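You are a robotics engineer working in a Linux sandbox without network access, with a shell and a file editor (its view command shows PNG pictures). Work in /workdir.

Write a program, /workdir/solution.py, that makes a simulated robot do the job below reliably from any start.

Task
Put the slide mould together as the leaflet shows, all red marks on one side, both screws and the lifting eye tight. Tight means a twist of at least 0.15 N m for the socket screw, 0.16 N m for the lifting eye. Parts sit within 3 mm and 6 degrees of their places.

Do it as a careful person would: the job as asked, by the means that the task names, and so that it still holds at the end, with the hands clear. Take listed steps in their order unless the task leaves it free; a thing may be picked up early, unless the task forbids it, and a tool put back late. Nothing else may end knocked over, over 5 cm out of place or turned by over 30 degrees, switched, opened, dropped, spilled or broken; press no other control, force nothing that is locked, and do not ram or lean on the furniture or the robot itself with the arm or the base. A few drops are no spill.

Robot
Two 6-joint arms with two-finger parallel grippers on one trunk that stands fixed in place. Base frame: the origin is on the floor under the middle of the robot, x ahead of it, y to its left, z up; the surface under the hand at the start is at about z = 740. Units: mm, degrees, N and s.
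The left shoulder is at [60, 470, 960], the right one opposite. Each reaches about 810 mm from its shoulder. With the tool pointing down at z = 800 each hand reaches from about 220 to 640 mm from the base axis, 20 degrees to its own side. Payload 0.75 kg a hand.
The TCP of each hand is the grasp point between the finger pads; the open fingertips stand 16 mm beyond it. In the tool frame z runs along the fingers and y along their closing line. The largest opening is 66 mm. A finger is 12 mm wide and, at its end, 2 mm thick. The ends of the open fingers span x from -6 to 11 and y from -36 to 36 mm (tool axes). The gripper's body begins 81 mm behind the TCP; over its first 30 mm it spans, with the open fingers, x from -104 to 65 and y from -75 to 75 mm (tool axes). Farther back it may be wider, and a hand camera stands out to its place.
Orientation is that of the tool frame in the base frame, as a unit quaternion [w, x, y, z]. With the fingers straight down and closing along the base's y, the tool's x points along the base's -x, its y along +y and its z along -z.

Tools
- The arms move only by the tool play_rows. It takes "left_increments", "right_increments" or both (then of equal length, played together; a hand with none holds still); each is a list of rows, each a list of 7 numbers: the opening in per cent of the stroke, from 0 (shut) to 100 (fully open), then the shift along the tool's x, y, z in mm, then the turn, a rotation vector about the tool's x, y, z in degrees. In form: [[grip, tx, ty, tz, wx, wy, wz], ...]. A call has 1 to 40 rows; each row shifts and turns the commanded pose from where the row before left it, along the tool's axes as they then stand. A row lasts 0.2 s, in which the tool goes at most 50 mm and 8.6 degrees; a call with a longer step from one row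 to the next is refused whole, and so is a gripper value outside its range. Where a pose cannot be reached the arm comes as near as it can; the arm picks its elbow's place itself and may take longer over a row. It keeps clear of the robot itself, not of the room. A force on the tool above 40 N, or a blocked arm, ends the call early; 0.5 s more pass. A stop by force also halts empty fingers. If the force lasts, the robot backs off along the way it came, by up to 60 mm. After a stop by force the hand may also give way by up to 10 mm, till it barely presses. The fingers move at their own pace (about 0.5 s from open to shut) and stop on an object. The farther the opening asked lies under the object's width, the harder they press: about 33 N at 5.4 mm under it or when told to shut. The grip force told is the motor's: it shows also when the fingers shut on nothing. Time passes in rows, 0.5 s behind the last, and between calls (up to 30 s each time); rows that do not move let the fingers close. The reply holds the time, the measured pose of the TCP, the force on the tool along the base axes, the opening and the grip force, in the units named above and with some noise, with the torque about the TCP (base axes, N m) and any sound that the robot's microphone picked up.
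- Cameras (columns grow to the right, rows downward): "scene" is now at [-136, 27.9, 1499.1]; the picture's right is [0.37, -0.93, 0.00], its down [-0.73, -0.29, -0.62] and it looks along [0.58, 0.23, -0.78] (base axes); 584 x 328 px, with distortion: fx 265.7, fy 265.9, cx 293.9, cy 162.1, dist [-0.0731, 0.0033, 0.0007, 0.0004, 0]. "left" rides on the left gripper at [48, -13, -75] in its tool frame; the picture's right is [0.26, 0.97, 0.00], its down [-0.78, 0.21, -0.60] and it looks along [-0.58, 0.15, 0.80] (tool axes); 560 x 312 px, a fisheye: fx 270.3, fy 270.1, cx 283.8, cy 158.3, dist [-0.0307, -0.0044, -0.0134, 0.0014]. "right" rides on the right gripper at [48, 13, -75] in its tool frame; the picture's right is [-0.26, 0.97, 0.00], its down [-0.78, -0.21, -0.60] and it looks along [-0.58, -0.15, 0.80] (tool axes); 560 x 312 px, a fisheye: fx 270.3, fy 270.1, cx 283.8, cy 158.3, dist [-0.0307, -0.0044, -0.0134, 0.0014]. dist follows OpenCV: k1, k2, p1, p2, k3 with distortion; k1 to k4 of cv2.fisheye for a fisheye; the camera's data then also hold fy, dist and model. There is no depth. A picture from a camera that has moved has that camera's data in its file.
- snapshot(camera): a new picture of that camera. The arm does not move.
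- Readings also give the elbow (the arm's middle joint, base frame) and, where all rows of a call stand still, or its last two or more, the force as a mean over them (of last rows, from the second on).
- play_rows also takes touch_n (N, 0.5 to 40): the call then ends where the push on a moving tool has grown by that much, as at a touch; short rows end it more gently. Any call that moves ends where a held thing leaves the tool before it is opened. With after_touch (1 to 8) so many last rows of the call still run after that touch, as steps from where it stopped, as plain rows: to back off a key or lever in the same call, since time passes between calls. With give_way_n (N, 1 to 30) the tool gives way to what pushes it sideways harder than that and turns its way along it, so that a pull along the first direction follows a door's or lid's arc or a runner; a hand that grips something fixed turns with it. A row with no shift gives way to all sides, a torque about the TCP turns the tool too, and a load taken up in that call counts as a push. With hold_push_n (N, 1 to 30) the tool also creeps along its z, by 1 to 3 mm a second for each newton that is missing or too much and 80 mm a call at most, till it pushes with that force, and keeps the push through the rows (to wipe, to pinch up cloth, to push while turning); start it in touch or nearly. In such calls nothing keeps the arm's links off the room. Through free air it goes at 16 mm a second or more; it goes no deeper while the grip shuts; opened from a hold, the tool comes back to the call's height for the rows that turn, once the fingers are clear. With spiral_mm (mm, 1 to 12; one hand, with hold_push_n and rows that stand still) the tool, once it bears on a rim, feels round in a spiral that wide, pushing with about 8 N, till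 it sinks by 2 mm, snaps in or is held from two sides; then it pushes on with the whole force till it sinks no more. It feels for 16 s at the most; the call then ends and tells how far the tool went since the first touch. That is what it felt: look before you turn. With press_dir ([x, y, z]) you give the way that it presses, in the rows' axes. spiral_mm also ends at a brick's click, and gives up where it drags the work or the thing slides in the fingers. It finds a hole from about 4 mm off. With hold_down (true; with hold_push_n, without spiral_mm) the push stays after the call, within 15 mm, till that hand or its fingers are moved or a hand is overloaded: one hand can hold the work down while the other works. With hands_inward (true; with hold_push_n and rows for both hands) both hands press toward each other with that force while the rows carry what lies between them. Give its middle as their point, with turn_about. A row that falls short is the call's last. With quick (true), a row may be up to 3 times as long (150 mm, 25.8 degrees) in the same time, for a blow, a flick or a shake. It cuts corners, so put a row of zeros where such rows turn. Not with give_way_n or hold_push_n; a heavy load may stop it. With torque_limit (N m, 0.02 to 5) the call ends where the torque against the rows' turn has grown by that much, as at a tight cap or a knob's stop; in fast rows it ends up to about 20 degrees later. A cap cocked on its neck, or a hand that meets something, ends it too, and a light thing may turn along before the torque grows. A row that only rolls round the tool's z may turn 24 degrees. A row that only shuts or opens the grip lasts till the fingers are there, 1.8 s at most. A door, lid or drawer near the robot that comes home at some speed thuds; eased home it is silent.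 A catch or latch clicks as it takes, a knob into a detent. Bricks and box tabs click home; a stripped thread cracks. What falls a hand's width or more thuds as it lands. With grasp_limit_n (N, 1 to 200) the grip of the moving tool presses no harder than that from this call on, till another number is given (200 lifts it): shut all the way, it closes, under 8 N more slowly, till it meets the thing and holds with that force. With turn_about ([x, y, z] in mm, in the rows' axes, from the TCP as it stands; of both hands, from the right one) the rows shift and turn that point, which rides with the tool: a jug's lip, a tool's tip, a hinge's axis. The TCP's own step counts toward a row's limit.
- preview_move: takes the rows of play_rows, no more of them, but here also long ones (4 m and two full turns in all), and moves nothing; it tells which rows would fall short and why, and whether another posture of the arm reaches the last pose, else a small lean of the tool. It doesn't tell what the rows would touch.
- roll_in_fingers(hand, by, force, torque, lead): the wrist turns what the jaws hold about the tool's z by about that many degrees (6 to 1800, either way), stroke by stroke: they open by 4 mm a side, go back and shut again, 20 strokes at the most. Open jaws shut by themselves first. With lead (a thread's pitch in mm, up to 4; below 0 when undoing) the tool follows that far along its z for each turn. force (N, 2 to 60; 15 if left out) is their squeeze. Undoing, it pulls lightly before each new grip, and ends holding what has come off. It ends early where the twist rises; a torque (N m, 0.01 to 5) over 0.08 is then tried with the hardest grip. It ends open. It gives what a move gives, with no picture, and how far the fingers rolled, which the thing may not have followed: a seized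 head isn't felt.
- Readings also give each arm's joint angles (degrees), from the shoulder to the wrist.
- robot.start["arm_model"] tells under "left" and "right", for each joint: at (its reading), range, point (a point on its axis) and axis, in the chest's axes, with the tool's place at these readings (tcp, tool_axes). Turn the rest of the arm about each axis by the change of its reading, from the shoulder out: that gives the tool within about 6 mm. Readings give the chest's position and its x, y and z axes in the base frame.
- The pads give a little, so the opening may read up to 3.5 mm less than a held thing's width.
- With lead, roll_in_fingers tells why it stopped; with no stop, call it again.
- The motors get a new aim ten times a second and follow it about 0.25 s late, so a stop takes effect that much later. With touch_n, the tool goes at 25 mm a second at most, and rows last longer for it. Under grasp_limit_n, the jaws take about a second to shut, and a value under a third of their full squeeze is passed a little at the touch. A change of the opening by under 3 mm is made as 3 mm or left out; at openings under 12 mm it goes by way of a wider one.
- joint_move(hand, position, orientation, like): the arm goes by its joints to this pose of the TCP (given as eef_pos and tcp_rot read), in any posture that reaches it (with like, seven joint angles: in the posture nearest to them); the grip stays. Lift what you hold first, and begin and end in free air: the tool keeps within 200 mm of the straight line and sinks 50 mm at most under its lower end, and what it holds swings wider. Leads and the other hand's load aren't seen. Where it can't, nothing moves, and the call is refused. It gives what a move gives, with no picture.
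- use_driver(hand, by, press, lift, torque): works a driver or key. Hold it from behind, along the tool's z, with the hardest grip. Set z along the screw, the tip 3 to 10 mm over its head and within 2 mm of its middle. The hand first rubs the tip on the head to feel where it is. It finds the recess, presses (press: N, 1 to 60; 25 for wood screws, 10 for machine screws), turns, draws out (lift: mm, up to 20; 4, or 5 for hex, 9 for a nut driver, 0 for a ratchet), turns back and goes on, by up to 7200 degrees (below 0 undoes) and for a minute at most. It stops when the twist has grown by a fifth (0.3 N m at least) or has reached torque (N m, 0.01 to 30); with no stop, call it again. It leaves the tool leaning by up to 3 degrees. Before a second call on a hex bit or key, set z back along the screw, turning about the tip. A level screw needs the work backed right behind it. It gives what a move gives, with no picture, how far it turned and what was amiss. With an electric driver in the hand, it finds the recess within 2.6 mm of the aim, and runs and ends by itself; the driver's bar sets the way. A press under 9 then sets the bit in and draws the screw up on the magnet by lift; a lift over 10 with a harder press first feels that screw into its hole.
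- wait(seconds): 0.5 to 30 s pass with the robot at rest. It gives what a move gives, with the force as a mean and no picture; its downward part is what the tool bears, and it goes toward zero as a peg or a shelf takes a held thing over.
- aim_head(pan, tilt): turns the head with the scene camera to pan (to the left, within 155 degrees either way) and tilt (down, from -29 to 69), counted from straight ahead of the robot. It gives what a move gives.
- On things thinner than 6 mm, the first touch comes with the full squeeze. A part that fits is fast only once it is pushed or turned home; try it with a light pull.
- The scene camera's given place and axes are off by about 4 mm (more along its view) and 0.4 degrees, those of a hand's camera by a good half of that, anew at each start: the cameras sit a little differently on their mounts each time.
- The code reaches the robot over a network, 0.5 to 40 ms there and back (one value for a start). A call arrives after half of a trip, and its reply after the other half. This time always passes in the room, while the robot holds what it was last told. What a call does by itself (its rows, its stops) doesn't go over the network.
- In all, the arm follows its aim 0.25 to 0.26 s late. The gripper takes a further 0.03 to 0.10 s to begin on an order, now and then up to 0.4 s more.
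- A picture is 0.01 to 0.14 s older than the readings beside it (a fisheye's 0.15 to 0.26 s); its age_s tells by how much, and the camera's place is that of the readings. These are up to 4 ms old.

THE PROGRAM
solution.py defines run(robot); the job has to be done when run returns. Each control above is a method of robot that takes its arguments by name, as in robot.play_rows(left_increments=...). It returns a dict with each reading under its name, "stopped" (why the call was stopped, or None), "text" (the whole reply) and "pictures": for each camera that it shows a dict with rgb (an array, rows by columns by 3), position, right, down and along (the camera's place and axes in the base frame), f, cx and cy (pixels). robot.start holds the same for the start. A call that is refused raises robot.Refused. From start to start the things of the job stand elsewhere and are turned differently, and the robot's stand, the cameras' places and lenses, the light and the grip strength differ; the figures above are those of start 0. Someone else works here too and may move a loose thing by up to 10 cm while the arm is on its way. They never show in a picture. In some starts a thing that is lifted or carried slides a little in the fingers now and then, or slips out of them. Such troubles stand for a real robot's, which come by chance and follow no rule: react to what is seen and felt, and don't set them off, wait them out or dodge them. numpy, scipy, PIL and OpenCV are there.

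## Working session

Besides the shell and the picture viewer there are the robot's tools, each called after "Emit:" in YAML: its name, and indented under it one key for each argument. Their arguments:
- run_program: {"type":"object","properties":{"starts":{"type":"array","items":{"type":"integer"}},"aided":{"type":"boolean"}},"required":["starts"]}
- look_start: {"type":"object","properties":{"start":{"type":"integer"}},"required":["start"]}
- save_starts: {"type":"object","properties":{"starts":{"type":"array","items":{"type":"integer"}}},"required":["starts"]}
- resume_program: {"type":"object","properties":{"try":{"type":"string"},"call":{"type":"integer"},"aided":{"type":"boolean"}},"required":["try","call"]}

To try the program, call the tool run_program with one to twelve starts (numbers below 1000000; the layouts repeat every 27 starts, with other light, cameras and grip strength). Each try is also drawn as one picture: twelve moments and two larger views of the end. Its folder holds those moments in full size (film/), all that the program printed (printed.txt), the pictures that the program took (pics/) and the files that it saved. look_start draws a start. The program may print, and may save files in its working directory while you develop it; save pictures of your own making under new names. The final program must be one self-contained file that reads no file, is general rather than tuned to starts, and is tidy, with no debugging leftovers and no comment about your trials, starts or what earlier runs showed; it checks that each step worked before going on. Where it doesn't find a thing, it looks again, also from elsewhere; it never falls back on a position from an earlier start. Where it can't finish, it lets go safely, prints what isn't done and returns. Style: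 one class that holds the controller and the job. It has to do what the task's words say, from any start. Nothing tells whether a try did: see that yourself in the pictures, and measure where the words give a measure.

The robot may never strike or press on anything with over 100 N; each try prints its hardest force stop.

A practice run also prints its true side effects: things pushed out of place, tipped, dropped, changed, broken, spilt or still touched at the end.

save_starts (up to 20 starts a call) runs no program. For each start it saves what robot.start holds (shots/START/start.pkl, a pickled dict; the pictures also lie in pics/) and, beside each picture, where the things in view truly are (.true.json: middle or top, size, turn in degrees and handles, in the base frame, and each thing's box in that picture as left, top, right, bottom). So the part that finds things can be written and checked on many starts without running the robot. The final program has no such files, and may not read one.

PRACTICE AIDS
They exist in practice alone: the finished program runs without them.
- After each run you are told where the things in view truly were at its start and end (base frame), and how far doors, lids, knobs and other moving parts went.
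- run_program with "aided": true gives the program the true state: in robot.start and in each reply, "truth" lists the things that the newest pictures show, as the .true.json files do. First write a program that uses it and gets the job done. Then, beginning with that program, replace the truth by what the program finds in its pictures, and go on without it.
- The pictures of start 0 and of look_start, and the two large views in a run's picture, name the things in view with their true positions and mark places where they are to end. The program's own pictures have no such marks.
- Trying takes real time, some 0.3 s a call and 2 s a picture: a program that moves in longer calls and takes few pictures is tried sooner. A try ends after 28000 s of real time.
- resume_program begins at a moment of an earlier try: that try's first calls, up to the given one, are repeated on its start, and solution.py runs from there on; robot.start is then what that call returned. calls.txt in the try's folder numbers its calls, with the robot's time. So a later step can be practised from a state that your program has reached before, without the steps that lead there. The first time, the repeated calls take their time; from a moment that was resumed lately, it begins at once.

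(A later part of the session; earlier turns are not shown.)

```bash
cd /workdir && cat src/e_plan.py
```

```text
# ---------------------------------------------------------------- parts and how to hold them

PAD = 3.5
TIPS = np.array([(-1.4, 0, 16), (8.7, 0, 16)])
HOVER = 72.0
HOP_COST = 7.0
HAND_CORNERS = np.array([(x, side * y, z) for side in (1, -1) for x, y, z in (
    (16, 75, -81), (-16, 75, -81), (61, 18, -85), (56, 0, -72), (38, 45, -81), (-45, 45, -95), (-104, 25, -99),
    (-104, 25, -122))])


def finger_points(opening):
    """Points on the outside of both fingers, in the tool frame."""
    blade = [(x, opening / 2 + y, 16 - up) for up in (0, 3, 7, 13, 22, 36, 58)
             for x in np.linspace(-1.4 - 0.35 * up, 8.7 + 0.19 * up, 3 + up // 12) for y in (0, 1 + 0.42 * up)]
    knuckle = [(x, opening / 2 + 25, z) for x, z in ((28, -50), (0, -60), (-33, -70))]
    return np.vstack([np.array(blade + knuckle) * (1, side, 1) for side in (1, -1)])


def body_points():
    """Points on the gripper's body, camera and wrist, in the tool frame."""
    rail = [(x, y, z) for x in (-18, 18) for y in np.linspace(-76, 76, 9) for z in (-80, -110)]
    tail = [(x, y, np.interp(x, (-105, -45, -18), (-97, -93, -80))) for x in np.linspace(-105, -30, 5) for y in (-27, 0, 27)]
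    camera = [(x, y, z) for x, z in ((42, -72), (58, -71), (66, -88), (75, -130)) for y in (-30, 0, 30)]
    return np.vstack([HAND_CORNERS, rail, tail, camera] + [lifted(circle(0, 0, 50, 8), z) for z in (-160, -220)])


def new_grasp(point, azimuth, lean, width, floor=None, play=14, cost=0.0, depth=4.0, pad=PAD):
    """A pose of the tool in a part's frame: the pads meet at point, or with their tips at the height floor.

    The tool leans about its closing line. play is how much wider than the part the jaws open.
    held is the tool's pose once the part hangs in the fingers."""
    axes = turn(Z * azimuth) @ turn(-Y * lean) @ DOWN
    pose = frame(np.array(point, float) - axes @ (pad, 0, 16 - depth), axes)
    if floor is not None:
        pose = raised(pose, floor - carry(pose, TIPS)[:, 2].min())
    opening = min(STROKE, width + play)
    return Record(pose=pose, held=pose, width=width, opening=opening, cost=cost, floor=floor, rough=False,
                  short=max(0, -(floor or 0)), middle=np.array([pad, 0, 16 - depth]),
                  fingers=np.vstack([finger_points(opening), finger_points(width)[::3]]),
                  snug=finger_points(width + 4))


def upright_grasps(point, width, floor, scale, most, azimuths=(0,), cost=0.0, leans=None, **options):
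    """Grasps from above with leans up to most; the risk of a lean grows with its square over scale."""
    return [new_grasp((*point, 0), azimuth, lean, width, floor, cost=cost + (lean / scale) ** 2, **options)
            for azimuth in azimuths for lean in leans or range(-most, most + 1, 6)]


def lying_grasps(height, width, azimuths=(0,), leans=(-130, -110, -90, -70, -50, 50, 70, 90, 110, 130), cost=30.0,
                 **options):
    """Grasps across a part that lies on its side."""
    return [new_grasp((0, 0, height), azimuth, lean, width, cost=cost, **options)
            for azimuth in azimuths for lean in leans]


def rough(grasps):
    """The same grasps, marked as too unsure to put a part into its seat with."""
    return [Record(**{**vars(grasp), 'rough': True}) for grasp in grasps]


def off_centre(grasps, aside, cost):
    """The same grasps with the jaws set aside along their closing line, so that they draw the part to them as they shut."""
    return [Record(**{**vars(grasp), 'pose': grasp.pose @ frame(aside * Y), 'cost': grasp.cost + cost}) for grasp in grasps]


def wall_grasps(side):
    """Grasps on a long wall of the cavity plate, whose weight will wedge it askew between the fingers.

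    The best are set askew from the start; the others keep the hand farther in over the plate."""
    wall = frame((3.5, 43.7 * side, 13))
    askew = shifted(wall, 1.5 * side * Y) @ frame(axes=turn(Z * 6 * side) @ turn(-X * 7 * side)) @ inverse(wall)
    droop = wall @ frame(axes=turn(-X * 2 * side)) @ inverse(wall)
    grasps = []
    for grasp, wide in zip(*(upright_grasps(wall[:2, 3], 34.5, 1, 5, 18, (0, 180), play=play) for play in (14, 32))):
        pose = askew @ grasp.pose
        grasp.pose = raised(pose, 0.6 - carry(pose, grasp.fingers)[:, 2].min())
        grasp.held = wide.held = droop @ grasp.pose
        grasp.cost += 2 * (pose[0, 0] < 0)
        grasps += [grasp] + off_centre([wide], -12 * side * np.sign(pose[1, 1]), 6 + 2 * (pose[0, 0] < 0))
    return grasps


def on_side(height, angle, middle):
    """The pose on the table of a part that lies on its side."""
    return frame((0, 0, height), turn(X * angle)) @ frame((0, 0, -middle))


def make_kinds():
    """Each kind of part: its colour, mass, grasps and the ways in which it can rest on the table."""
    kinds = {}

    def add(name, colour, grasps=(), rests=(np.eye(4),), round_=False, mass=0.0):
        shape = SHAPES[name]
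        points = np.vstack([solid.points for solid in shape.solids])
        kinds[name] = Record(name=name, shape=shape, colour=colour, grasps=grasps, rests=rests, round=round_,
                             mass=mass, marks=[marks_of(shape, colour, rest) for rest in rests],
                             points=points, middle=(points.min(0) + points.max(0)) / 2, large=np.ptp(points[:, 0]) > 100,
                             rim=np.vstack([points, shape.edges[::4, :3]]), crown=Z * points[:, 2].max(), deck=0, sure=0.5, plain=0.3)

    both, upright = (0, 180), np.eye(4)
    add('base', 'grey')
    add('rack', 'any')
    across = upright_grasps((-5, 0), 52, 1.2, 7, 30, both)
    add('insert', 'light', across + off_centre(across, 4.5, 6) + off_centre(across, -4.5, 6)
        + upright_grasps((-65.4, 0), 19.2, 1.5, 14, 30, (90, 270), 12, play=10), mass=0.15)
    add('core', 'yellow', upright_grasps((0, 0), 42, 3, 9, 24, both, play=17)
        + rough(upright_grasps((0, 0), 42, 1.5, 9, 0, both, leans=(-48, -42, -36, -30, 30, 36, 42, 48), play=17))
        + upright_grasps((0, 0), 42, 1.5, 9, 0, both, 40, (-36, -30, 30, 36), play=17), mass=0.68)
    add('top plate', 'light', upright_grasps((3, 0), 56, 13.5, 8, 24, both), mass=1.08)
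    add('cavity plate', 'light', wall_grasps(1) + wall_grasps(-1), mass=1.39)
    add('pin', 'any', upright_grasps((0, 0), 12, 40, 9, 42) + rough(lying_grasps(36, 12, depth=2)),
        (upright, on_side(6, 90, 30)), True)
    add('screw', 'dark', upright_grasps((0, 0), 13, 45.5, 8, 30) + lying_grasps(49, 13, depth=2),
        (upright, on_side(5.4, 86.8, 25)), True)
    add('washer', 'grey', upright_grasps((0, 0), 16, -2.5, 8, 30) + upright_grasps((0, 0), 16, 0, 4, 24, cost=2),
        round_=True)
    for name, colour, width in (('size plug', 'yellow', 18), ('date plug', 'red', 14)):
        add(name, colour, upright_grasps((0, 0), width, 6.2, 7, 24, cost=1) + upright_grasps((0, 0), width, 2, 9, 30)
            + rough(lying_grasps(7, width, depth=2)), (upright, on_side(width / 2, 90, 5)), True)
    add('bush', 'dark', upright_grasps((0, 0), 24, 14, 10, 60) + rough(lying_grasps(19, 24)),
        (upright, on_side(12, 90, 15), on_side(12.75, 180, 12.75)), True)
    fallen = on_side(8, 101, 26)
    add('eye', 'grey', upright_grasps((0, 0), 7.6, 37, 12, 30, both, play=22)
        + lying_grasps(33, 36, (270,), range(51, 152, 10), 0, depth=5)
        + lying_grasps(33, 36, (90,), range(-151, -50, 10), 0, depth=5), (fallen,))
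    for angle in range(-15, 200, 15):
        tube = carry(fallen, (13.2 * np.cos(np.radians(angle)), 0, 33 + 13.2 * np.sin(np.radians(angle))))
        for grasp in upright_grasps(tube[:2], 9.4, max(0.5, tube[2] - 5), 14, 0, (90 - angle, 270 - angle), 3,
                                    (-24, -12, 0, 12, 24, 34, 41, 45, 49), play=11):
            grasp.pose = grasp.held = inverse(fallen) @ grasp.pose
            kinds['eye'].grasps.append(grasp)

    for kind in kinds.values():
        kind.slack = (2, 1, 2, 4, 5, 2) if kind.large else (2, 1, 2, 1, 3, 0)
    kinds['eye'].slack, kinds['washer'].slack = (2, 1, 0.7, 4, 2, 3), (2, 1, 0.3, 0.5, 1, 0)
    kinds['rack'].deck = 22
    for name, height in (('base', 25), ('cavity plate', 26), ('top plate', 12)):
        kinds[name].deck = height
        kinds[name].marks[0].append(('red', 0.3, lifted(np.linspace((-76, -54), (-44, -54), 8), height)))
    kinds['base'].marks[0].append(('light', -0.3, kinds['base'].marks[0][0][2][:20]))
    kinds['cavity plate'].marks[0].append(('grey', -0.4, lifted(np.linspace((-50, 0), (50, 0), 10), 20)))
    kinds['cavity plate'].crown = np.array([0, 44, 26])
    kinds['core'].crown[0] = DOME[0]
    kinds['core'].plain = 0.15
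    kinds['eye'].sure = 0.4
    ring, hole, rim = (carry(fallen, np.insert(circle(0, 33, radius, 16), 1, 0, 1)) for radius in (14, 5, 24))
    stem = carry(fallen, [(0, 0, 2), (0, 0, 5), (0, 0, 8), (-7, 0, 13), (7, 0, 13)])
    beside = np.vstack([rim[:11], rim[14:], carry(fallen, [(-11, 0, 2), (11, 0, 2), (0, 0, -6)])])
    kinds['eye'].marks = [[('grey', 0.65, ring), ('grey', 0.35, stem), ('grey', -0.2, hole), ('grey', -0.4, beside),
                           ('grey', -0.6, lifted(circle(0, 0, 37), 4))]]
    kinds['washer'].marks[0][0] = ('grey', 1.0, lifted(circle(0, 0, 6.1), 1.6))
    kinds['washer'].marks[0].append(('grey', -0.3, lifted(circle(0, 0, 1.5, 5), 0)))
    kinds['rack'].marks = [[('dark', 0.2, np.array([(25, 0, 22), (75, 0, 22)]))]]
    return kinds


def new_seat(x, y, z, entry, short=0.0, spins=False, tight=False, thread=0.0):
    """A part's place on the base. It first meets the rim entry above that place, and is let go short above it.

    spins: it may face any way. tight: the jaws have little room. thread: how far it is screwed in from there."""
    return Record(place=frame((x, y, z)), entry=entry, short=short, spins=spins, tight=tight, thread=thread)


KINDS = make_kinds()
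BODY_POINTS = body_points()
RACKED = ([('pin', (x, 50, 4)) for x in (-75, -25, 25, 75)] + [('screw', (x, 0, 4)) for x in (-75, -25)]
          + [('washer', (x, -52, 30)) for x in (-75, -25)] + [('size plug', (25, -50, 22)), ('date plug', (75, -50, 22))])
STEPS = ([('insert', new_seat(0, 0, 25, 8)), ('size plug', new_seat(-49, 0, 25, 9, 4, True)),
          ('date plug', new_seat(18, 0, 25, 9, 4, True))]
         + [('pin', new_seat(x, y, 5, 20, 0, True)) for x, y in PIN_HOLES]
         + [('cavity plate', new_seat(0, 0, 25, 43, 6)), ('core', new_seat(0, 0, 42, 6.5, tight=True)),
            ('top plate', new_seat(0, 0, 51, 17)), ('eye', new_seat(*EYE_HOLE, 57.5, 5.5, 0, True, thread=5.5)),
            ('bush', new_seat(*BUSH_HOLE, 52, 11, 0, True))]
         + [('washer', new_seat(x, y, 63, 0, 0.7, True)) for x, y in SCREW_HOLES]
         + [('screw', new_seat(x, y, 24, 40.6, 0, True, thread=4.4)) for x, y in SCREW_HOLES])
EYE_STAND = new_seat(*BUSH_HOLE, 52, 11, 0, True)

# ---------------------------------------------------------------- room

CELL = 2.0
MAP_X, MAP_Y = np.arange(0, 900, CELL), np.arange(-700, 850, CELL)
TRUNK_FRONT, TRUNK_TOP = 179.0, 844.0
SWEEP = [np.array([x, y, TABLE]) for y in (-250, -50, 150, 350, 520) for x in (310, 530)]


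def disc(diameter):
    cells = 2 * int(round(diameter / CELL / 2)) + 1
    return cv2.getStructuringElement(cv2.MORPH_ELLIPSE, (cells, cells))


def cells_of(points):
    return (np.clip(np.round((points[..., 0] - MAP_X[0]) / CELL), 0, len(MAP_X) - 1).astype(int),
            np.clip(np.round((points[..., 1] - MAP_Y[0]) / CELL), 0, len(MAP_Y) - 1).astype(int))


def outline_of(points):
    return cv2.convexHull(np.c_[cells_of(points)[::-1]].astype(np.int32))


def table_map(view, known):
    """What the scene picture shows besides the table and known bodies: wide areas, and all of it."""
    strange = sample(view, view.colours['any'] * uncovered(view, known), grid(MAP_X, MAP_Y, TABLE + 4)) > 0.5
    strange = strange.astype(np.uint8)
    for body in known:
        cv2.fillConvexPoly(strange, outline_of(carry(body.pose, body.kind.points)), 0)
    wide = cv2.morphologyEx(cv2.morphologyEx(strange, cv2.MORPH_CLOSE, disc(8)), cv2.MORPH_OPEN, disc(56))
    return wide > 0, strange > 0


def back_wall(wide):
    """Heights over the table of the leaflets, which lean back from where the bare table ends."""
    behind = wide & (np.cumsum(~wide & (MAP_X > TRUNK_FRONT)[:, None], 0) * CELL > 175)
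    behind = cv2.morphologyEx(np.maximum.accumulate(behind, 0).astype(np.uint8), cv2.MORPH_OPEN, np.ones((1, 61)))
    return np.minimum(270, np.cumsum(behind, 0) * CELL * 1.5 + 10 * behind)


def heights_of(bodies, wall):
    """A height map of the leaflets and some bodies."""
    tops = (TABLE + wall).astype(np.float32)
    for body in bodies:
        for solid in body.shape.solids:
            points = carry(body.pose, solid.points)
            layer = np.zeros_like(tops)
            cv2.fillConvexPoly(layer, outline_of(points), points[:, 2].max())
            np.maximum(tops, layer, out=tops)
    return tops


def new_room(bodies, wall, clutter):
    """Height maps of all that stands about, grown a little (near), more (wide) and much (far).

    free tells how far each place is from anything, known or not."""
    tops = heights_of(bodies, wall)
    taken = (tops > TABLE + 0.5) | (cv2.dilate(clutter.astype(np.uint8), np.ones((31, 31))) > 0)
    return Record(near=cv2.dilate(tops, disc(4)), wide=cv2.dilate(tops, disc(12)), far=cv2.dilate(tops, np.ones((21, 21))),
                  free=cv2.distanceTransform((~taken).astype(np.uint8), cv2.DIST_L2, 3).clip(0, 500) * CELL)


def headroom(tops, poses, points):
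    """For each pose, how high the lowest of the points is over a height map."""
    there = spread_over(poses, points)
    return (there[..., 2] - tops[cells_of(there)]).min(-1)


def trunk_gap(arm, poses, points):
    """For each pose of the tool, how far the hand and the points keep from the trunk, truly and as the robot reckons."""
    gaps = np.full(len(poses), 50.0)
    near = (poses[:, 0, 3] < TRUNK_FRONT + 220) & (poses[:, 2, 3] < TRUNK_TOP + 100)
    if near.any():
        there = spread_over(np.array([poses[near], as_read(arm, poses[near])]), np.vstack([points, HAND_CORNERS]))
        true, read = np.maximum(there[..., 0] - TRUNK_FRONT, there[..., 2] - TRUNK_TOP).min(-1)
        gaps[near] = np.minimum(true + 4, read)
    return gaps


def clearance(arm, room, poses, points):
    """For each pose of the tool, how far the hand and the points keep from all that stands about."""
    return np.minimum(headroom(room.wide, poses, np.vstack([points, BODY_POINTS])), trunk_gap(arm, poses, points) + 4)


def posture_costs(arm, tools):
    """How awkward each pose of the tool is for an arm; infinite where it is out of reach."""
    joints, spare = solve(arm, tools)
    cost = (4 * ramp(spare, 30, 6) + 3 * ramp(joints[..., 4], 35, 15) + 3 * ramp(np.abs(joints[..., 3]), 70, 160)
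            + np.abs(joints[..., 5]) / 180 + 3 * ramp(np.abs(joints[..., 5]), 145, 165))
    good = (spare > 5) & (joints[..., 4] > 15) & (joints[..., 4] < 119) & (np.abs(joints[..., [3, 5]]) < 165).all(-1)
    return np.where(good, cost, np.inf)


def tool_costs(arm, room, tools, fingers, rise, tight=False):
    """The risk of having the tool at each of many poses, from which it must be able to rise."""
    costs = np.where(tools[:, 2, 2] < -0.4, posture_costs(arm, tools), np.inf)
    reached = np.flatnonzero(np.isfinite(costs))
    tools = tools[reached]
    sunk = -headroom(room.near, tools, fingers) - (6 if tight else 0)
    gap, trunk = headroom(room.wide, tools, BODY_POINTS), trunk_gap(arm, tools, fingers[::2])
    bad = (spread_over(tools, fingers)[..., 2].min(-1) < TABLE - 0.6) | (sunk > 4.5) | (gap < -3)
    bad |= (solve(arm, raised_all(tools, rise))[1] < 3) | (trunk < 0)
    extra = (4 * np.clip(sunk - 0.6, 0, None) + 2 * (headroom(room.wide, tools, fingers) < -0.6)
             + 3 * np.clip(5 - gap, 0, None) + 2 * (headroom(room.far, tools, BODY_POINTS) < 10)
             + 3 * ramp(trunk, 16, 6) + 10 * ramp(trunk, 6, 0))
    costs[reached] += np.where(bad, np.inf, extra)
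    return costs


def grasp_costs(arm, room, poses, grasp, seat, putting):
    """The risk of taking or putting a part with a grasp at each of many poses, on the table or in a seat."""
    if putting and seat and (grasp.rough or seat.thread and (grasp.floor is None or grasp.floor < 30)):
        return np.full(len(poses), np.inf)
    tools = poses @ (grasp.held if putting else grasp.pose)
    tools[:, 2, 3] += max(seat.short if seat else 0, grasp.short) if putting else 0
    tight = bool(seat and seat.tight)
    costs = tool_costs(arm, room, tools, grasp.snug if tight else grasp.fingers, lift_from(seat), tight)
    return costs + 6 * ramp(solve(arm, tools)[1], 25, 6) if putting and seat else costs


def lift_from(seat):
    """How far a part is lifted straight up from its seat, or from the table."""
    return max(45, seat.entry + 25 if seat else 0)


def spins_of(pose, step=15):
    return np.array([pose @ flat(0, 0, 0, angle) for angle in range(0, 360, step)])


def new_station(poses, seat=None, cost=0.0):
    """A place for a part, with all the poses that are as good as each other there."""
    return Record(poses=np.array(poses), seat=seat, cost=cost)


def table_stations(kind, room, rests, *remotenesses):
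    """Free places on the table where a part can be put down on its way: the best by each measure of remoteness."""
    places = grid(np.arange(240, 560, 15), np.arange(-400, 640, 15), TABLE).reshape(-1, 3)
    free = room.free[cells_of(places)]
    narrow = np.ptp(kind.points[:, 1]) / 2
    places, free = places[free > narrow + 7], free[free > narrow + 7]
    chosen = []
    for remoteness in remotenesses:
        most = len(chosen) + 14
        for index in np.argsort(remoteness(places) - 1.5 * np.minimum(free, narrow + 40)):
            if len(chosen) < most and all(np.linalg.norm(places[index] - other) > 28 for other in chosen):
                chosen.append(places[index])
    stations = []
    for rest in rests:
        spinning = kind.round and abs(rest[2, 2]) > 0.9
        for place in chosen:
            for yaw in [0] if spinning else range(0, 360, 15):
                pose = flat(*place, yaw) @ rest
                gap = room.free[cells_of(carry(pose, kind.rim))].min()
                if gap > 6:
                    poses = spins_of(pose, 15 if spinning else 90) if kind.round else [pose]
                    stations.append(new_station(poses, cost=4 * ramp(gap, 35, 6)))
    return stations


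def distance_from(*points, least=0):
    """A measure of remoteness: how far places are from the farthest of some points, or least if that is more."""
    return lambda places: np.max([np.linalg.norm(places[:, :2] - point[:2], axis=1) for point in points], 0).clip(least)


def stations_for(kind, pose, arms, room):
    """Where a part may be put down: between the arms, or a plate near where it lies; the core by the left arm, too."""
    left, right = (arm.root[:3, 3] for arm in arms)
    if kind.name.endswith('plate'):
        return table_stations(kind, room, kind.rests, distance_from(pose[:3, 3]))
    further = [distance_from(left, right + 140 * Y), distance_from(left, least=380)] if kind.name == 'core' else []
    return table_stations(kind, room, kind.rests[:1], distance_from(left, right, least=450), *further)


def load_of(kind, hold):
    return Record(place=carry(hold, kind.middle), mass=kind.mass)


def slides_of(room, rim):
    """The shifts over the table for which a part with this rim has room."""
    shifts = np.array([[turn(Z * angle) @ X * length for length in range(10, 160, 10)] for angle in range(0, 360, 15)])
    gaps = room.free[cells_of(shifts[:, :, None] + rim)].min(-1)
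    return shifts[np.minimum.accumulate(gaps, 1) >= min(6, room.free[cells_of(rim)].min())]


def best_slide(arm, room, tool):
    """The shift over the table that best eases the lifting of the part which the tool has just gripped."""
    shifts = np.vstack([0 * Z, slides_of(room, carry(tool @ arm.hold, arm.part.kind.rim))])
    tools = np.array([shifted(tool, shift) for shift in shifts])
    costs = np.maximum(strain(arm, tools, arm.load), LIFTABLE - 0.7) + np.linalg.norm(shifts, axis=1) / 500
    costs[1:] += tool_costs(arm, room, tools[1:], arm.grasp.snug, 45) / 30
    return shifts[costs.argmin()]


def slide_relief(kind, room, station, arm):
    """About how much strain (N m) sliding a part from a station can take off an arm's shoulder."""
    pose = station.poses[0]
    inward = unit((arm.root - pose)[:3, 3] * (1, 1, 0))
    return 0 if station.seat else 0.02 * np.max(slides_of(room, carry(pose, kind.rim)) @ inward, initial=0)


def best_routes(kind, arms, room, stations):
    """For each arm and grasp that can take a part at the first station, the first hop on its least risky way to the last."""
    options = [(arm, number, grasp) for arm in arms for number, grasp in enumerate(kind.grasps)]
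    costs = np.full((len(stations), len(options)), np.inf)
    choice = np.zeros(costs.shape, int)
    groups = {}
    for index, station in enumerate(stations):
        groups.setdefault((index > 0, id(station.seat), len(station.poses)), []).append(index)
    for members in groups.values():
        poses = np.concatenate([stations[index].poses for index in members])
        for column, (arm, _, grasp) in enumerate(options):
            table = grasp_costs(arm, room, poses, grasp, stations[members[0]].seat, members[0] > 0)
            table = table.reshape(len(members), -1)
            costs[members, column], choice[members, column] = table.min(1), table.argmin(1)
    fee = np.array([HOP_COST + grasp.cost for _, _, grasp in options])
    leaving = costs.copy()
    leaving[1:, [grasp.short > 0 for _, _, grasp in options]] = np.inf
    relief = {arm.name: slide_relief(kind, room, stations[0], arm) for arm in arms}
    for column, (arm, _, grasp) in enumerate(options if kind.mass > 0.5 else []):
        tools = np.array([station.poses[index] for station, index in zip(stations, choice[:, column])]) @ grasp.held
        torques = strain(arm, tools, load_of(kind, inverse(grasp.held)))
        torques[0] -= relief[arm.name]
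        leaving[:, column] += 5 * ramp(torques, LIFTABLE - 1, LIFTABLE) + 50 * ramp(torques, LIFTABLE, LIFTABLE + 2)
    remaining = np.full(len(stations), np.inf)
    for _ in range(5):
        remaining[0], remaining[-1] = np.inf, 0
        arrivals = costs + (remaining + [station.cost for station in stations])[:, None]
        totals = leaving + fee + arrivals.min(0)
        remaining = totals.min(1)
    return [Record(arm=arm, number=number, grasp=grasp, cost=totals[0, column], seat=stations[end].seat,
                   start=stations[0].poses[choice[0, column]], end=stations[end].poses[choice[end, column]])
            for column, ((arm, number, grasp), end) in enumerate(zip(options, arrivals.argmin(0)))
            if np.isfinite(totals[0, column])]


# ---------------------------------------------------------------- ways through the air


def bulk(arm):
    """Points, in the tool frame, on the fingers and on what they hold."""
    held = [carry(arm.hold, arm.part.kind.points[::1 + len(arm.part.kind.points) // 200])] if arm.part else []
    return np.vstack([finger_points(arm.opening_read if arm.part else arm.opening)[::2]] + held)


def way_to(arm, room, start, end):
    """Joint angles for a way from one pose of the tool to another: up, across and down again."""
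    points = bulk(arm)
    far = np.linalg.norm((start - end)[:2, 3]) > 130
    heavy = bool(arm.load and arm.load.mass > 0.5)
    wanted = 35 if arm.part and arm.part.kind.large else 14
    best = None
    for level in (80, 110, 140, 180, 230) if far else (0, 40, 80, 110, 140, 180):
        ends = [within_reach(arm, raised(pose, max(0, TABLE + level - carry(pose, points)[:, 2].min())), 8)
                if carry(pose, points)[:, 2].min() < TABLE + level - 3 else pose for pose in (start, end)]
        joints, spare = solve(arm, np.array(ends))
        if spare.min() < 0:
            continue
        change = joints[1] - joints[0]
        count = int(np.abs(change * (1, 1, 1, 0.7, 0.7, 0.6)).max() / (2.2 if heavy else 3.6)) + 2
        share = (0.5 - 0.5 * np.cos(np.linspace(0, np.pi, count + 1)))[1:, None]
        for lead in (0, 1, -1):
            across = joints[0] + change * (share + lead * share * (1 - share) * (1, -1, -1, 0, -1, 0))
            gaps = clearance(arm, room, np.array(ends + [pose_at(arm, angles) for angles in across]), points)
            gap = min(gaps[2:].min() - min(wanted, gaps[:2].min() - 4), 0) - 0.01 * max(0, wanted - gaps[:2].min()) * far
            if best is None or gap > best[0]:
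                best = gap, ends, across
        if best[0] == 0:
            break
    if best is None:
        raise RuntimeError(f'the {arm.name} arm cannot reach there')
    _, ends, across = best
    up = [joint_path(arm, straight(arm, start, ends[0], 18))] if ends[0] is not start else []
    down = [joint_path(arm, straight(arm, ends[1], end, 18))] if ends[1] is not end else []
    return np.vstack(up + [across] + down)


def longest_run(costs, most):
    """First and last index of the cheapest stretch of finite costs, at most so long; longer is much better."""
    best = (np.inf, 0, 0)
    for first in range(len(costs)):
        for last in range(first + 3, min(len(costs), first + most + 1)):
            stretch = costs[first:last + 1]
            best = min(best, (stretch.max() / 2 + stretch.mean() + 90 / (last - first), first, last))
    return best


def strokes_at(arm, room, foot, eye):
    """Poses of the tool, ten degrees apart and clockwise, for a stroke on a screw or the eye that starts at foot.

    They are at the height for its last turns; fall is how much higher they are for its first.
    On a screw the closing line stays level. The eye's round bar lets the tool roll about a leaning axis."""
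    radial = heading(foot - arm.root[:3, 3])
    opening, best = (48 if eye else 19), None
    for lean in range(0, 37, 6) if eye else range(-36, 37, 6):
        if eye:
            leaning = turn(Z * radial) @ turn(-Y * lean) @ DOWN
            turns = [leaning @ turn(Z * roll) for roll in range(-180, 181, 10)]
            poses = np.array([frame(foot + 41.5 * Z - axes @ (2.5, 0, 6), axes) for axes in turns])
        else:
            hold = new_grasp((0, 0, 0), 0, lean, 13, 43.3).pose
            poses = np.array([flat(*foot, radial - angle) @ hold for angle in range(-180, 181, 10)])
        cost, first, last = longest_run(tool_costs(arm, room, poses, finger_points(opening), 20), 19 if eye else 15)
        if eye and last - first < 19:
            continue
        if np.isfinite(cost) and (best is None or cost + (lean / 9) ** 2 < best.cost):
            best = Record(arm=arm, cost=cost + (lean / 9) ** 2, poses=poses[first:last + 1], opening=opening, lean=lean,
                          width=7.6 if eye else 13, fall=4.5 if eye else 2.5)
    return best


def first_stroke(arm, room, start, foot):
    """Joint angles that turn a firmly held part clockwise about its own upright axis, as far as there is room."""
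    poses = np.array([flat(*foot, -angle) @ frame(-foot) @ start for angle in range(0, 181, 10)])
    joints, spare = solve(arm, poses)
    good = (spare > 4) & (headroom(room.near, poses, BODY_POINTS) > 2) & (np.abs(joints[:, 5] - joints[0, 5]) < 200)
    return joints[:max(1, np.argmin(np.r_[good, False]))]


def way_back(arm, start, poses):
    """Joint angles that take the open fingers back along a stroke, to its first pose."""
    joints = joint_path(arm, poses)
    here = joint_path(arm, [start])[0]
    nearest = np.abs(joints[:, 5] - here[5]).argmin()
    count = int(np.abs(joints[nearest] - here).max() / 8) + 1
    middle = carry(poses[nearest], (PAD, 0, 12))
    lead_in = [pose_at(arm, here + (joints[nearest] - here) * (index + 1) / count) for index in range(count)]
    lead_in = [shifted(pose, middle - carry(pose, (PAD, 0, 12))) for pose in lead_in[:-1]]
    return np.vstack(([joint_path(arm, lead_in)] if lead_in else []) + [joints[nearest::-1]])


def sweep_of(arm, start, end):
    """By how many degrees the tool has turned clockwise, seen from above, between two sets of joint angles."""
    headings = [heading(pose_at(arm, start + (end - start) * share)[:3, 1]) for share in np.linspace(0, 1, 6)]
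    return -sum((b - a + 180) % 360 - 180 for a, b in zip(headings, headings[1:]))
```

```bash
cd /workdir && cat src/b_shapes.py src/d_arm.py
```

```text
def finger_shape(opening):
    """Both fingers in the tool frame at a given opening; they show by their outline."""
    blade = [(8.17, 0, 15.6), (-1.85, 0, 15.85), (8.17, 1, 15.6), (-1.85, 1, 15.85),
             (19, 4.6, -42), (20, 25.5, -42), (-22.1, 5.5, -42), (-22.1, 20, -42)]
    knuckle = [(18.47 + 8.72 * np.cos(a), y, -50.1 + 9.27 * np.sin(a))
               for a in np.arange(24) * np.pi / 12 for y in (5, 25.3)]
    root = [(-22.1, 5.5, -42), (-22.1, 20, -42), (-33.7, 8.7, -75), (-33.7, 20, -75),
            (19, 25.5, -75), (19, 6, -75), (19, 25.5, -55), (19, 6, -55)]
    pieces = [(np.array(piece) + (0.5, opening / 2, 0.25)) * (1, side, 1)
              for side in (1, -1) for piece in (blade, knuckle, root)]

    def outline(eye):
        ahead = unit(-eye)
        across = unit(np.cross(ahead, Y))
        rows = []
        for index in (0, 1, 3, 4):
            piece = pieces[index]
            image = (piece - eye) / ((piece - eye) @ ahead)[:, None]
            hull = piece[ConvexHull(np.c_[image @ across, image @ np.cross(ahead, across)]).vertices]
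            for a, b in zip(hull, np.roll(hull, -1, 0)):
                count = max(1, int(np.linalg.norm(b - a) / 1.5))
                points = a + (b - a) * ((np.arange(count) + 0.5) / count)[:, None]
                keep = points[:, 0] > (17 if index in (1, 4) else -99)
                for other, solid in enumerate(shape.solids):
                    if other != index:
                        keep &= ~blocked(eye, eye + 4 * (points - eye), solid.planes, 0.7)
                rows.append(np.c_[points, np.tile(np.r_[unit(b - a), -1], (count, 1))][keep])
        return np.vstack(rows)

    shape = new_shape(outline)
    shape.solids = [solid_of(piece) for piece in pieces]
    return shape


def eye_shape(stem=11.0, collar=4.3, centre=33.0, major=14.0, minor=3.85, wide=10.0, thin=3.7):
    """The lifting eye: stem along z from 0 up, ring in the x-z plane."""
    angles = np.radians(np.arange(-55, 236, 10))
    spine = np.c_[major * np.cos(angles), 0 * angles, centre + major * np.sin(angles)]
    along = np.c_[-np.sin(angles), 0 * angles, np.cos(angles)]

    def outline(eye):
        side = minor * unit(np.cross(along, eye - spine))
        return np.vstack([np.c_[spine + sign * side, along, np.zeros(len(side))] for sign in (-1, 1)])

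    shape = new_shape(outline)
    add_rod(shape, 0, 0, thin, 0, stem, top=False, foot='under')
    add_rod(shape, 0, 0, wide, stem, stem + collar, foot='under')
    corners = 0.8 * minor * np.vstack([np.eye(3), -np.eye(3)])
    shape.solids += [solid_of(np.vstack([a + corners, b + corners])) for a, b in zip(spine[:-4:4], spine[4::4])]
    return shape


def dome_outline(eye):
    """The outline of the dome on the core."""
    eye = (eye - DOME) / DOME_RADII
    across = unit(np.cross(eye, Z + 0.01 * Y))
    ring = circle(0, 0, np.sqrt(max(0.01, 1 - 1 / (eye @ eye))), 56) @ [across, np.cross(unit(eye), across)]
    points = (ring + eye / (eye @ eye)) * DOME_RADII + DOME
    return np.c_[points, unit(np.cross(eye, ring) * DOME_RADII), np.zeros(len(ring))][points[:, 2] > 9]


def sole(half, count=72):
    """A smooth closed outline, mirrored about x, through points from the toe to the heel."""
    half = np.array(half, float)
    points = np.vstack([half, (half * (1, -1))[-2::-1]])
    run = np.r_[0, np.cumsum(np.linalg.norm(np.diff(points, axis=0), axis=1))]
    return CubicSpline(run, points, bc_type='periodic')(np.arange(count) * run[-1] / count)


def plate_shape(height, pin_radius, screw_radius, solid=True):
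    shape = new_shape()
    add_block(shape, box(-115, 115, -60, 60), 0, height, solid=solid)
    for x, y in PIN_HOLES:
        add_ring(shape, x, y, height, pin_radius, shade=1)
    for x, y in SCREW_HOLES:
        add_ring(shape, x, y, height, screw_radius, shade=1)
    add_line(shape, box(-80, -40.2, -57.8, -50.1), height, 'mark', 3)
    return shape


def make_shapes():
    """Every part has its origin in the middle of its underside, and +x toward the toe."""
    shapes = {name: new_shape() for name in ('insert', 'core', 'rack', 'pin', 'screw', 'washer', 'size plug',
                                             'date plug', 'bush')}
    shapes['base'] = base = plate_shape(25, 5.9, 3.7)
    for x in (-20, 52):
        add_rod(base, x, 0, 2.9, 25, 31, top=False)

    shapes['cavity plate'] = cavity = plate_shape(26, 6.5, 4.2, solid=False)
    hollow = sole([(76, 0), (71.3, 15), (58, 25.9), (35, 30.6), (5, 27.9), (-25, 23.6), (-50, 23.5),
                   (-65, 20.5), (-74.2, 11), (-76, 0)])
    add_line(cavity, hollow, 26, 'mark', 99, 1)
    for outline in (box(-89, -76, -7.5, 7.5), box(76, 89, -7.5, 7.5)):
        add_line(cavity, outline, 26, 'mark', 2.5)
    x, y = np.abs(cavity.edges[:, :2].T)
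    cavity.edges = cavity.edges[(x < 70) | (x > 77) | (y > 8.5)]
    for side in (-1, 1):
        add_solid(cavity, box(-115, 115, 30.6, 60) * (1, side), 0, 26)
        add_solid(cavity, np.array([(-115, 23.6), (-25, 23.6), (20, 30.6), (-115, 31)]) * (1, side), 0, 26)
        add_solid(cavity, box(76, 115, -31, 31) * (side, 1), 0, 19)
        add_solid(cavity, box(89, 115, -31, 31) * (side, 1), 0, 26)

    shapes['top plate'] = top = plate_shape(12, 6.5, 4.25)
    add_ring(top, *BUSH_HOLE, 12, 6.25, shade=1)
    add_ring(top, *EYE_HOLE, 12, 3.8, shade=1)
    add_block(top, box(-17, 53, -28, 28), 12, 30)

    insert = shapes['insert']
    outline = sole([(75, 0), (70.1, 15), (58, 26.3), (35, 29.7), (5, 27.4), (-25, 22.7), (-50, 22.7),
                    (-65, 19.6), (-73.5, 11), (-75, 0)])
    add_line(insert, outline, 9, 'top', 99)
    add_line(insert, outline[::2], 0, 'foot', 99)
    for x, radius in ((-49, 9.2), (-20, 3.1), (18, 7.2), (52, 3.1)):
        add_ring(insert, x, 0, 9, radius, shade=1)
    add_solid(insert, outline[::3][outline[::3, 0] > -26], 0, 9)
    add_solid(insert, outline[::3][outline[::3, 0] < -15], 0, 9)

    core = shapes['core']
    core.outline = dome_outline
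    outline = sole([(71.3, 0), (64.5, 12.6), (55.5, 19.1), (35, 23.4), (5, 21.4), (-25, 17.3), (-50, 16.3),
                    (-61, 14.6), (-68.1, 8.3), (-66.1, 0)])
    add_line(core, outline, 9, 'top', 99)
    add_line(core, outline[::2], 0, 'foot', 99)
    core.edges = core.edges[np.abs(core.edges[:, 1]) > 7]
    first = len(core.edges)
    add_block(core, box(-88, 88, -6.4, 6.4), 2.5, 9, 2.5)
    core.edges = core.edges[(np.arange(len(core.edges)) < first) | (np.abs(core.edges[:, 0]) > 70)]
    add_solid(core, outline[::3][outline[::3, 0] > -26], 0, 9)
    add_solid(core, outline[::3][outline[::3, 0] < -15], 0, 9)
    ball = np.vstack([lifted(circle(0, 0, np.sqrt(1 - u * u), 10), u) for u in (-0.2, 0.3, 0.7, 0.98)])
    core.solids.append(solid_of(ball * DOME_RADII + DOME))

    rack = shapes['rack']
    add_block(rack, box(-105, 105, -80, 80), 0, 22, 6)
    add_ring(rack, 25, 0, 22, 6.25, shade=1)
    add_ring(rack, 75, 0, 22, 4.15, shade=1)
    for x in (-75, -25):
        add_block(rack, box(x - 3.5, x + 3.5, -72, -32), 22, 30, 4)

    add_rod(shapes['pin'], 0, 0, 5.95, 0, 56, top=False, foot=None)
    add_rod(shapes['pin'], 0, 0, 5.95, 56, 63, 3.5, foot=None)
    add_ring(shapes['pin'], 0, 0, 0, 5.4, 'foot')
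    add_rod(shapes['screw'], 0, 0, 3.95, 0, 45, top=False)
    add_rod(shapes['screw'], 0, 0, 6.4, 45, 53)
    add_rod(shapes['washer'], 0, 0, 8, 0, 1.6, foot=None)
    shapes['washer'].rods.clear()
    add_ring(shapes['washer'], 0, 0, 1.6, 4.3)
    add_rod(shapes['size plug'], 0, 0, 8.95, 0, 10)
    add_rod(shapes['date plug'], 0, 0, 6.95, 0, 10)
    add_rod(shapes['bush'], 0, 0, 5.95, 0, 11, top=False)
    add_rod(shapes['bush'], 0, 0, 11.95, 11, 25.5)
    shapes['eye'] = eye_shape()
    shapes['grey of the eye'] = eye_shape(10.8, 5.0, 33.0, 13.8, 3.45, 9.0, 3.3)
    return shapes


TABLE = 740.0
PIN_HOLES = [(-100, -43), (-100, 43), (100, -43), (100, 43)]
SCREW_HOLES = [(0, -46), (0, 46)]
BUSH_HOLE, EYE_HOLE = (-45, 0), (85, 0)
DOME, DOME_RADII = np.array([18.2, 0, 12.3]), np.array([27.1, 20.1, 14.9])
SHAPES = make_shapes()


# ---------------------------------------------------------------- arms

DOWN = np.diag([-1.0, 1.0, -1.0])
UPPER_ARM, FOREARM, HAND = np.array([59.5, 0, 300]), 300.0, 199.75
LINKS = (0 * Z, 0 * Z, UPPER_ARM, FOREARM * Z, 0 * Z, 0 * Z)
LOWEST = np.array([-175, -104, 2, -174, 6, -174.0])
HIGHEST = np.array([175, 75, 178, 174, 125, 174.0])
STEEPEST = 69.6
LIFTABLE = 12.6
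STROKE = 66.0
LAG = np.array([[0, 0, -0.15, 0], [0.15, 0.15, -0.4, -0.09], [0.1, 0.05, -0.3, -0.05],
                [0, 0, -0.3, 0], [0, 0, -0.32, 0], [0, 0, -0.3, 0]])


def new_arm(name, side):
    """told is the arm as its readings have it. root and zeros say where it truly stands and points.

    lag weighs the terms of lag_terms for each joint, and lag_doubt is the covariance of those weights."""
    root = frame((60, 470 * side, 960))
    return Record(name=name, sign=-side, told=Record(root=root, sign=-side, zeros=np.zeros(6)), root=root,
                  zeros=np.zeros(6), park=frame((250, 600 * side, 1050), DOWN), aim=None, opening=STROKE, mounts=[], mount=None,
                  lag=LAG.copy(), lag_doubt=np.tile(np.diag([0.3, 0.05, 0.15, 0.03]) ** 2, (6, 1, 1)),
                  part=None, route=None, grasp=None, hold=None, gripped=None, bumped=False, load=None, parked=False, view=None, opening_read=STROKE)


def spread_over(poses, points):
    """Points of a frame at each of many poses."""
    return np.asarray(points) @ np.swapaxes(poses[..., :3, :3], -1, -2) + poses[..., None, :3, 3]


def joint_axes(arm):
    return Z * arm.sign, Y, Y, Z * arm.sign, Y, Z * arm.sign


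def links(arm, joints):
    """Frames at the shoulder's two joints, the elbow, the wrist's three joints and the TCP."""
    frames = [arm.root]
    for angle, axis, link in zip(joints, joint_axes(arm), LINKS):
        frames.append(frames[-1] @ frame(link, turn(axis * angle)))
    return frames[1:] + [frames[-1] @ frame(HAND * Z)]


def pose_at(arm, joints):
    return links(arm, joints)[-1]


def reach_at(arm, height):
    """How far out from the shoulder the wrist can get, at a height over it."""
    elbow = turn(Y * (STEEPEST + arm.zeros[1])) @ UPPER_ARM
    bent = elbow[0] + np.sqrt(np.clip(FOREARM ** 2 - (height - elbow[2]) ** 2, 0, None))
    stretched = np.sqrt(np.clip((np.linalg.norm(UPPER_ARM) + FOREARM) ** 2 - height ** 2, 0, None))
    return np.where(height < 2 * elbow[2], bent, stretched)


def solve(arm, poses):
    """Joint angles for poses of the TCP, and how many mm of reach each leaves to spare (below 0: out of reach)."""
    local = inverse(arm.root) @ poses
    wrist = local[..., :3, 3] - HAND * local[..., :3, 2]
    upper, span = np.linalg.norm(UPPER_ARM), np.linalg.norm(wrist, axis=-1)
    bend = np.arccos(np.clip((span ** 2 - upper ** 2 - FOREARM ** 2) / (2 * upper * FOREARM), -1, 1))
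    kink = np.arctan2(UPPER_ARM[0], UPPER_ARM[2])
    pitch = np.arccos(wrist[..., 2] / span) - np.arctan2(FOREARM * np.sin(bend), upper + FOREARM * np.cos(bend)) + bend
    swing = np.arctan2(wrist[..., 1], wrist[..., 0])
    side = np.stack([-np.sin(swing), np.cos(swing), 0 * swing], -1)
    ahead = np.stack([np.cos(swing) * np.sin(pitch), np.sin(swing) * np.sin(pitch), np.cos(pitch)], -1)
    rest = np.stack([np.cross(side, ahead), side, ahead], -2) @ local[..., :3, :3]
    joints = np.degrees(np.stack([arm.sign * swing, pitch - bend - kink, bend + kink,
                                  arm.sign * np.arctan2(rest[..., 1, 2], rest[..., 0, 2]),
                                  np.arccos(np.clip(rest[..., 2, 2], -1, 1)),
                                  arm.sign * np.arctan2(rest[..., 2, 1], -rest[..., 2, 0])], -1))
    allowed = ((joints - arm.zeros > LOWEST) & (joints - arm.zeros < HIGHEST)).all(-1) & (span > 170)
    return joints, np.where(allowed, reach_at(arm, wrist[..., 2]) - np.hypot(wrist[..., 0], wrist[..., 1]), -1)


def as_read(arm, poses):
    """Many true poses of the TCP, as the arm's readings would have them."""
    out = arm.told.root
    for angles, axis, link in zip((solve(arm, poses)[0] - arm.zeros).T, joint_axes(arm), LINKS):
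        steps = np.tile(frame(link), (len(poses), 1, 1))
        steps[:, :3, :3] = Rotation.from_rotvec(np.outer(angles, axis), degrees=True).as_matrix()
        out = out @ steps
    return out @ frame(HAND * Z)


def within_reach(arm, pose, spare=12):
    """The pose, drawn toward the shoulder as far as that is needed to reach it."""
    wrist = carry(pose, -HAND * Z) - arm.root[:3, 3]
    return shifted(pose, -unit(wrist * (1, 1, 0)) * max(0, np.hypot(*wrist[:2]) - reach_at(arm, wrist[2]) + spare))


def lag_terms(arm, joints, way):
    """What each joint's lag behind its command grows with: gravity's torque on it, and the way it is going."""
    frames = links(arm, joints)
    masses = [(2, (frames[1] + frames[2])[:3, 3] / 2, 0.8), (3, (frames[2] + frames[3])[:3, 3] / 2, 0.7),
              (6, carry(frames[5], 70 * Z), 1.1)]
    if arm.load:
        masses.append((6, carry(frames[6], arm.load.place), arm.load.mass))
    torque = np.array([sum(-0.00981 * mass * np.cross(link[:3, :3] @ axis, place - link[:3, 3])[2]
                           for last, place, mass in masses if index < last)
                       for index, (link, axis) in enumerate(zip(frames, joint_axes(arm)))])
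    return np.c_[np.ones(6), torque, way, way * np.abs(torque)]


def strain(arm, tools, load):
    """Gravity's torque on the shoulder (N m) at each of many poses. Above LIFTABLE it can hold and sink, but not lift."""
    pitch = np.radians(solve(arm, tools)[0][..., 1])
    hand, wrist, weight = np.moveaxis(spread_over(inverse(arm.root) @ tools, [(70 - HAND) * Z, -HAND * Z, load.place]), -2, 0)
    outward = unit(wrist * (1, 1, 0))
    elbow = UPPER_ARM[0] * np.cos(pitch) + UPPER_ARM[2] * np.sin(pitch)
    return 0.00981 * (0.75 * elbow + ((0.35 * wrist + 1.1 * hand + load.mass * weight) * outward).sum(-1))


def spare_shoulder(arm, here, path):
    """Joint angles along the same way of the TCP, with the tool tilted wherever the shoulder would have to lift too much."""
    eased = [here]
    for joints in path:
        frames = links(arm, joints)
        if joints[1] < eased[-1][1] and strain(arm, frames[-1], arm.load) > LIFTABLE:
            tools = np.array([frame(frames[-1][:3, 3], turn(frames[1][:3, 1] * angle) @ frames[-1][:3, :3])
                              for angle in np.arange(0, 20, 0.25)])
            options, spare = solve(arm, tools)
            enough = (options[:, 1] >= eased[-1][1]) | (np.r_[spare[1:], 0] < 3)
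            joints = options[enough.argmax()]
        eased.append(joints)
    return np.array(eased[1:])


def learn_lag(arm, joints, run, lag):
    """Updates the weights of the joints that have just gone some way (run), from the lag that they show."""
    terms = lag_terms(arm, joints, np.sign(run))
    errors = lag - (terms * arm.lag).sum(1)
    arm.lag_doubt[:, 0, 0] += 0.08 ** 2
    for joint in np.flatnonzero(np.abs(run) > 0.8):
        doubt = arm.lag_doubt[joint]
        gain = doubt @ terms[joint] / (terms[joint] @ doubt @ terms[joint] + 0.2 ** 2)
        arm.lag[joint] += gain * np.clip(errors[joint], -1.5, 1.5)
        doubt -= np.outer(gain, terms[joint] @ doubt)


def joint_path(arm, poses):
    joints, spare = solve(arm, np.array([within_reach(arm, pose, 2) for pose in poses]))
    if (spare < 0).any():
        raise RuntimeError(f'the {arm.name} arm cannot reach there')
    return joints


def straight(arm, start, end, step):
    """Poses along a straight line, about step (mm) apart."""
    gap = step_between(start, end)
    count = int(max(np.linalg.norm(gap[:3]) / step, np.linalg.norm(gap[3:]) / 8)) + 1
    return [between(start, end, (index + 1) / count) for index in range(count)]


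def aimed(arm, tool, opening):
    """The hand's latest picture as if taken from a pose of the tool, with the fingers and their load in the way."""
    view = Record(**vars(arm.view))
    view.pose = tool @ arm.mount
    view.screens = [new_body(finger_shape(opening), inverse(arm.mount))]
    if arm.part:
        view.screens.append(new_body(arm.part.shape, inverse(arm.mount) @ arm.hold))
    return view


def viewpoints(arm, point, distance, tilts, rolls, lowest=0):
    """Poses of the tool from which the hand's camera looks at a point."""
    target = carry(arm.mount, distance * unit(Z - 0.2 * Y))
    tools = []
    for roll in rolls:
        for tilt in tilts:
            axes = turn(Z * heading(point - arm.root[:3, 3])) @ turn(-Y * tilt) @ DOWN @ turn(Z * roll)
            tool = frame(point - axes @ target, axes)
            tools.append(raised(tool, max(0, lowest - tool[2, 3])))
    return tools


def new_sighting(arm, joints, view, thing, found):
    """A thing's pose as a hand's camera saw it, with the weights that its misfit gets in the thing's own frame."""
    lever = np.cross(np.eye(3), found.pose[:3, :3] @ thing.kind.middle)
    gain = np.block([[found.pose[:3, :3], np.radians(lever.T @ found.pose[:3, :3])], [np.zeros((3, 3)), found.pose[:3, :3]]])
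    doubt = np.linalg.inv(gain.T @ found.firmness @ gain + 1e-3 * np.eye(6)) + np.diag([0.4] * 3 + [0.1] * 3) ** 2
    return Record(arm=arm, joints=joints, name=thing.name, pose=inverse(view.pose) @ found.pose,
                  weight=np.linalg.cholesky(np.linalg.inv(doubt)).T)


def calibrate(arms, sightings, guesses):
    """Finds each arm's joint zeros and root from sightings of things that lie flat on the table.

    guesses says roughly where those things lie. Gives where they do lie, and each sighting's misfit."""
    names = sorted({sighting.name for sighting in sightings})
    spread = np.r_[np.tile([3] * 6 + [8, 8, 2, 0.4, 0.4], len(arms)), np.tile([10, 10, 2], len(names))]

    def apply(values):
        for arm, own in zip(arms, values[:11 * len(arms)].reshape(-1, 11)):
            arm.zeros, arm.root = own[:6], moved(arm.told.root, np.r_[own[6:], 0])
        return {name: moved(guesses[name], [x, y, 0, 0, 0, yaw])
                for name, (x, y, yaw) in zip(names, values[11 * len(arms):].reshape(-1, 3))}

    def misfits(values):
        places = apply(values)
        seen = [pose_at(s.arm, s.joints + s.arm.zeros) @ s.arm.mount @ s.pose for s in sightings]
        return np.concatenate([s.weight @ step_between(pose, places[s.name]) for s, pose in zip(sightings, seen)]
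                              + [values / spread])

    values = least_squares(misfits, np.zeros(len(spread)), x_scale=spread, max_nfev=5).x
    result = least_squares(misfits, values, x_scale=spread, loss='soft_l1', max_nfev=10)
    return apply(result.x), np.sqrt((result.fun[:-len(spread)].reshape(-1, 6) ** 2).mean(1))
```

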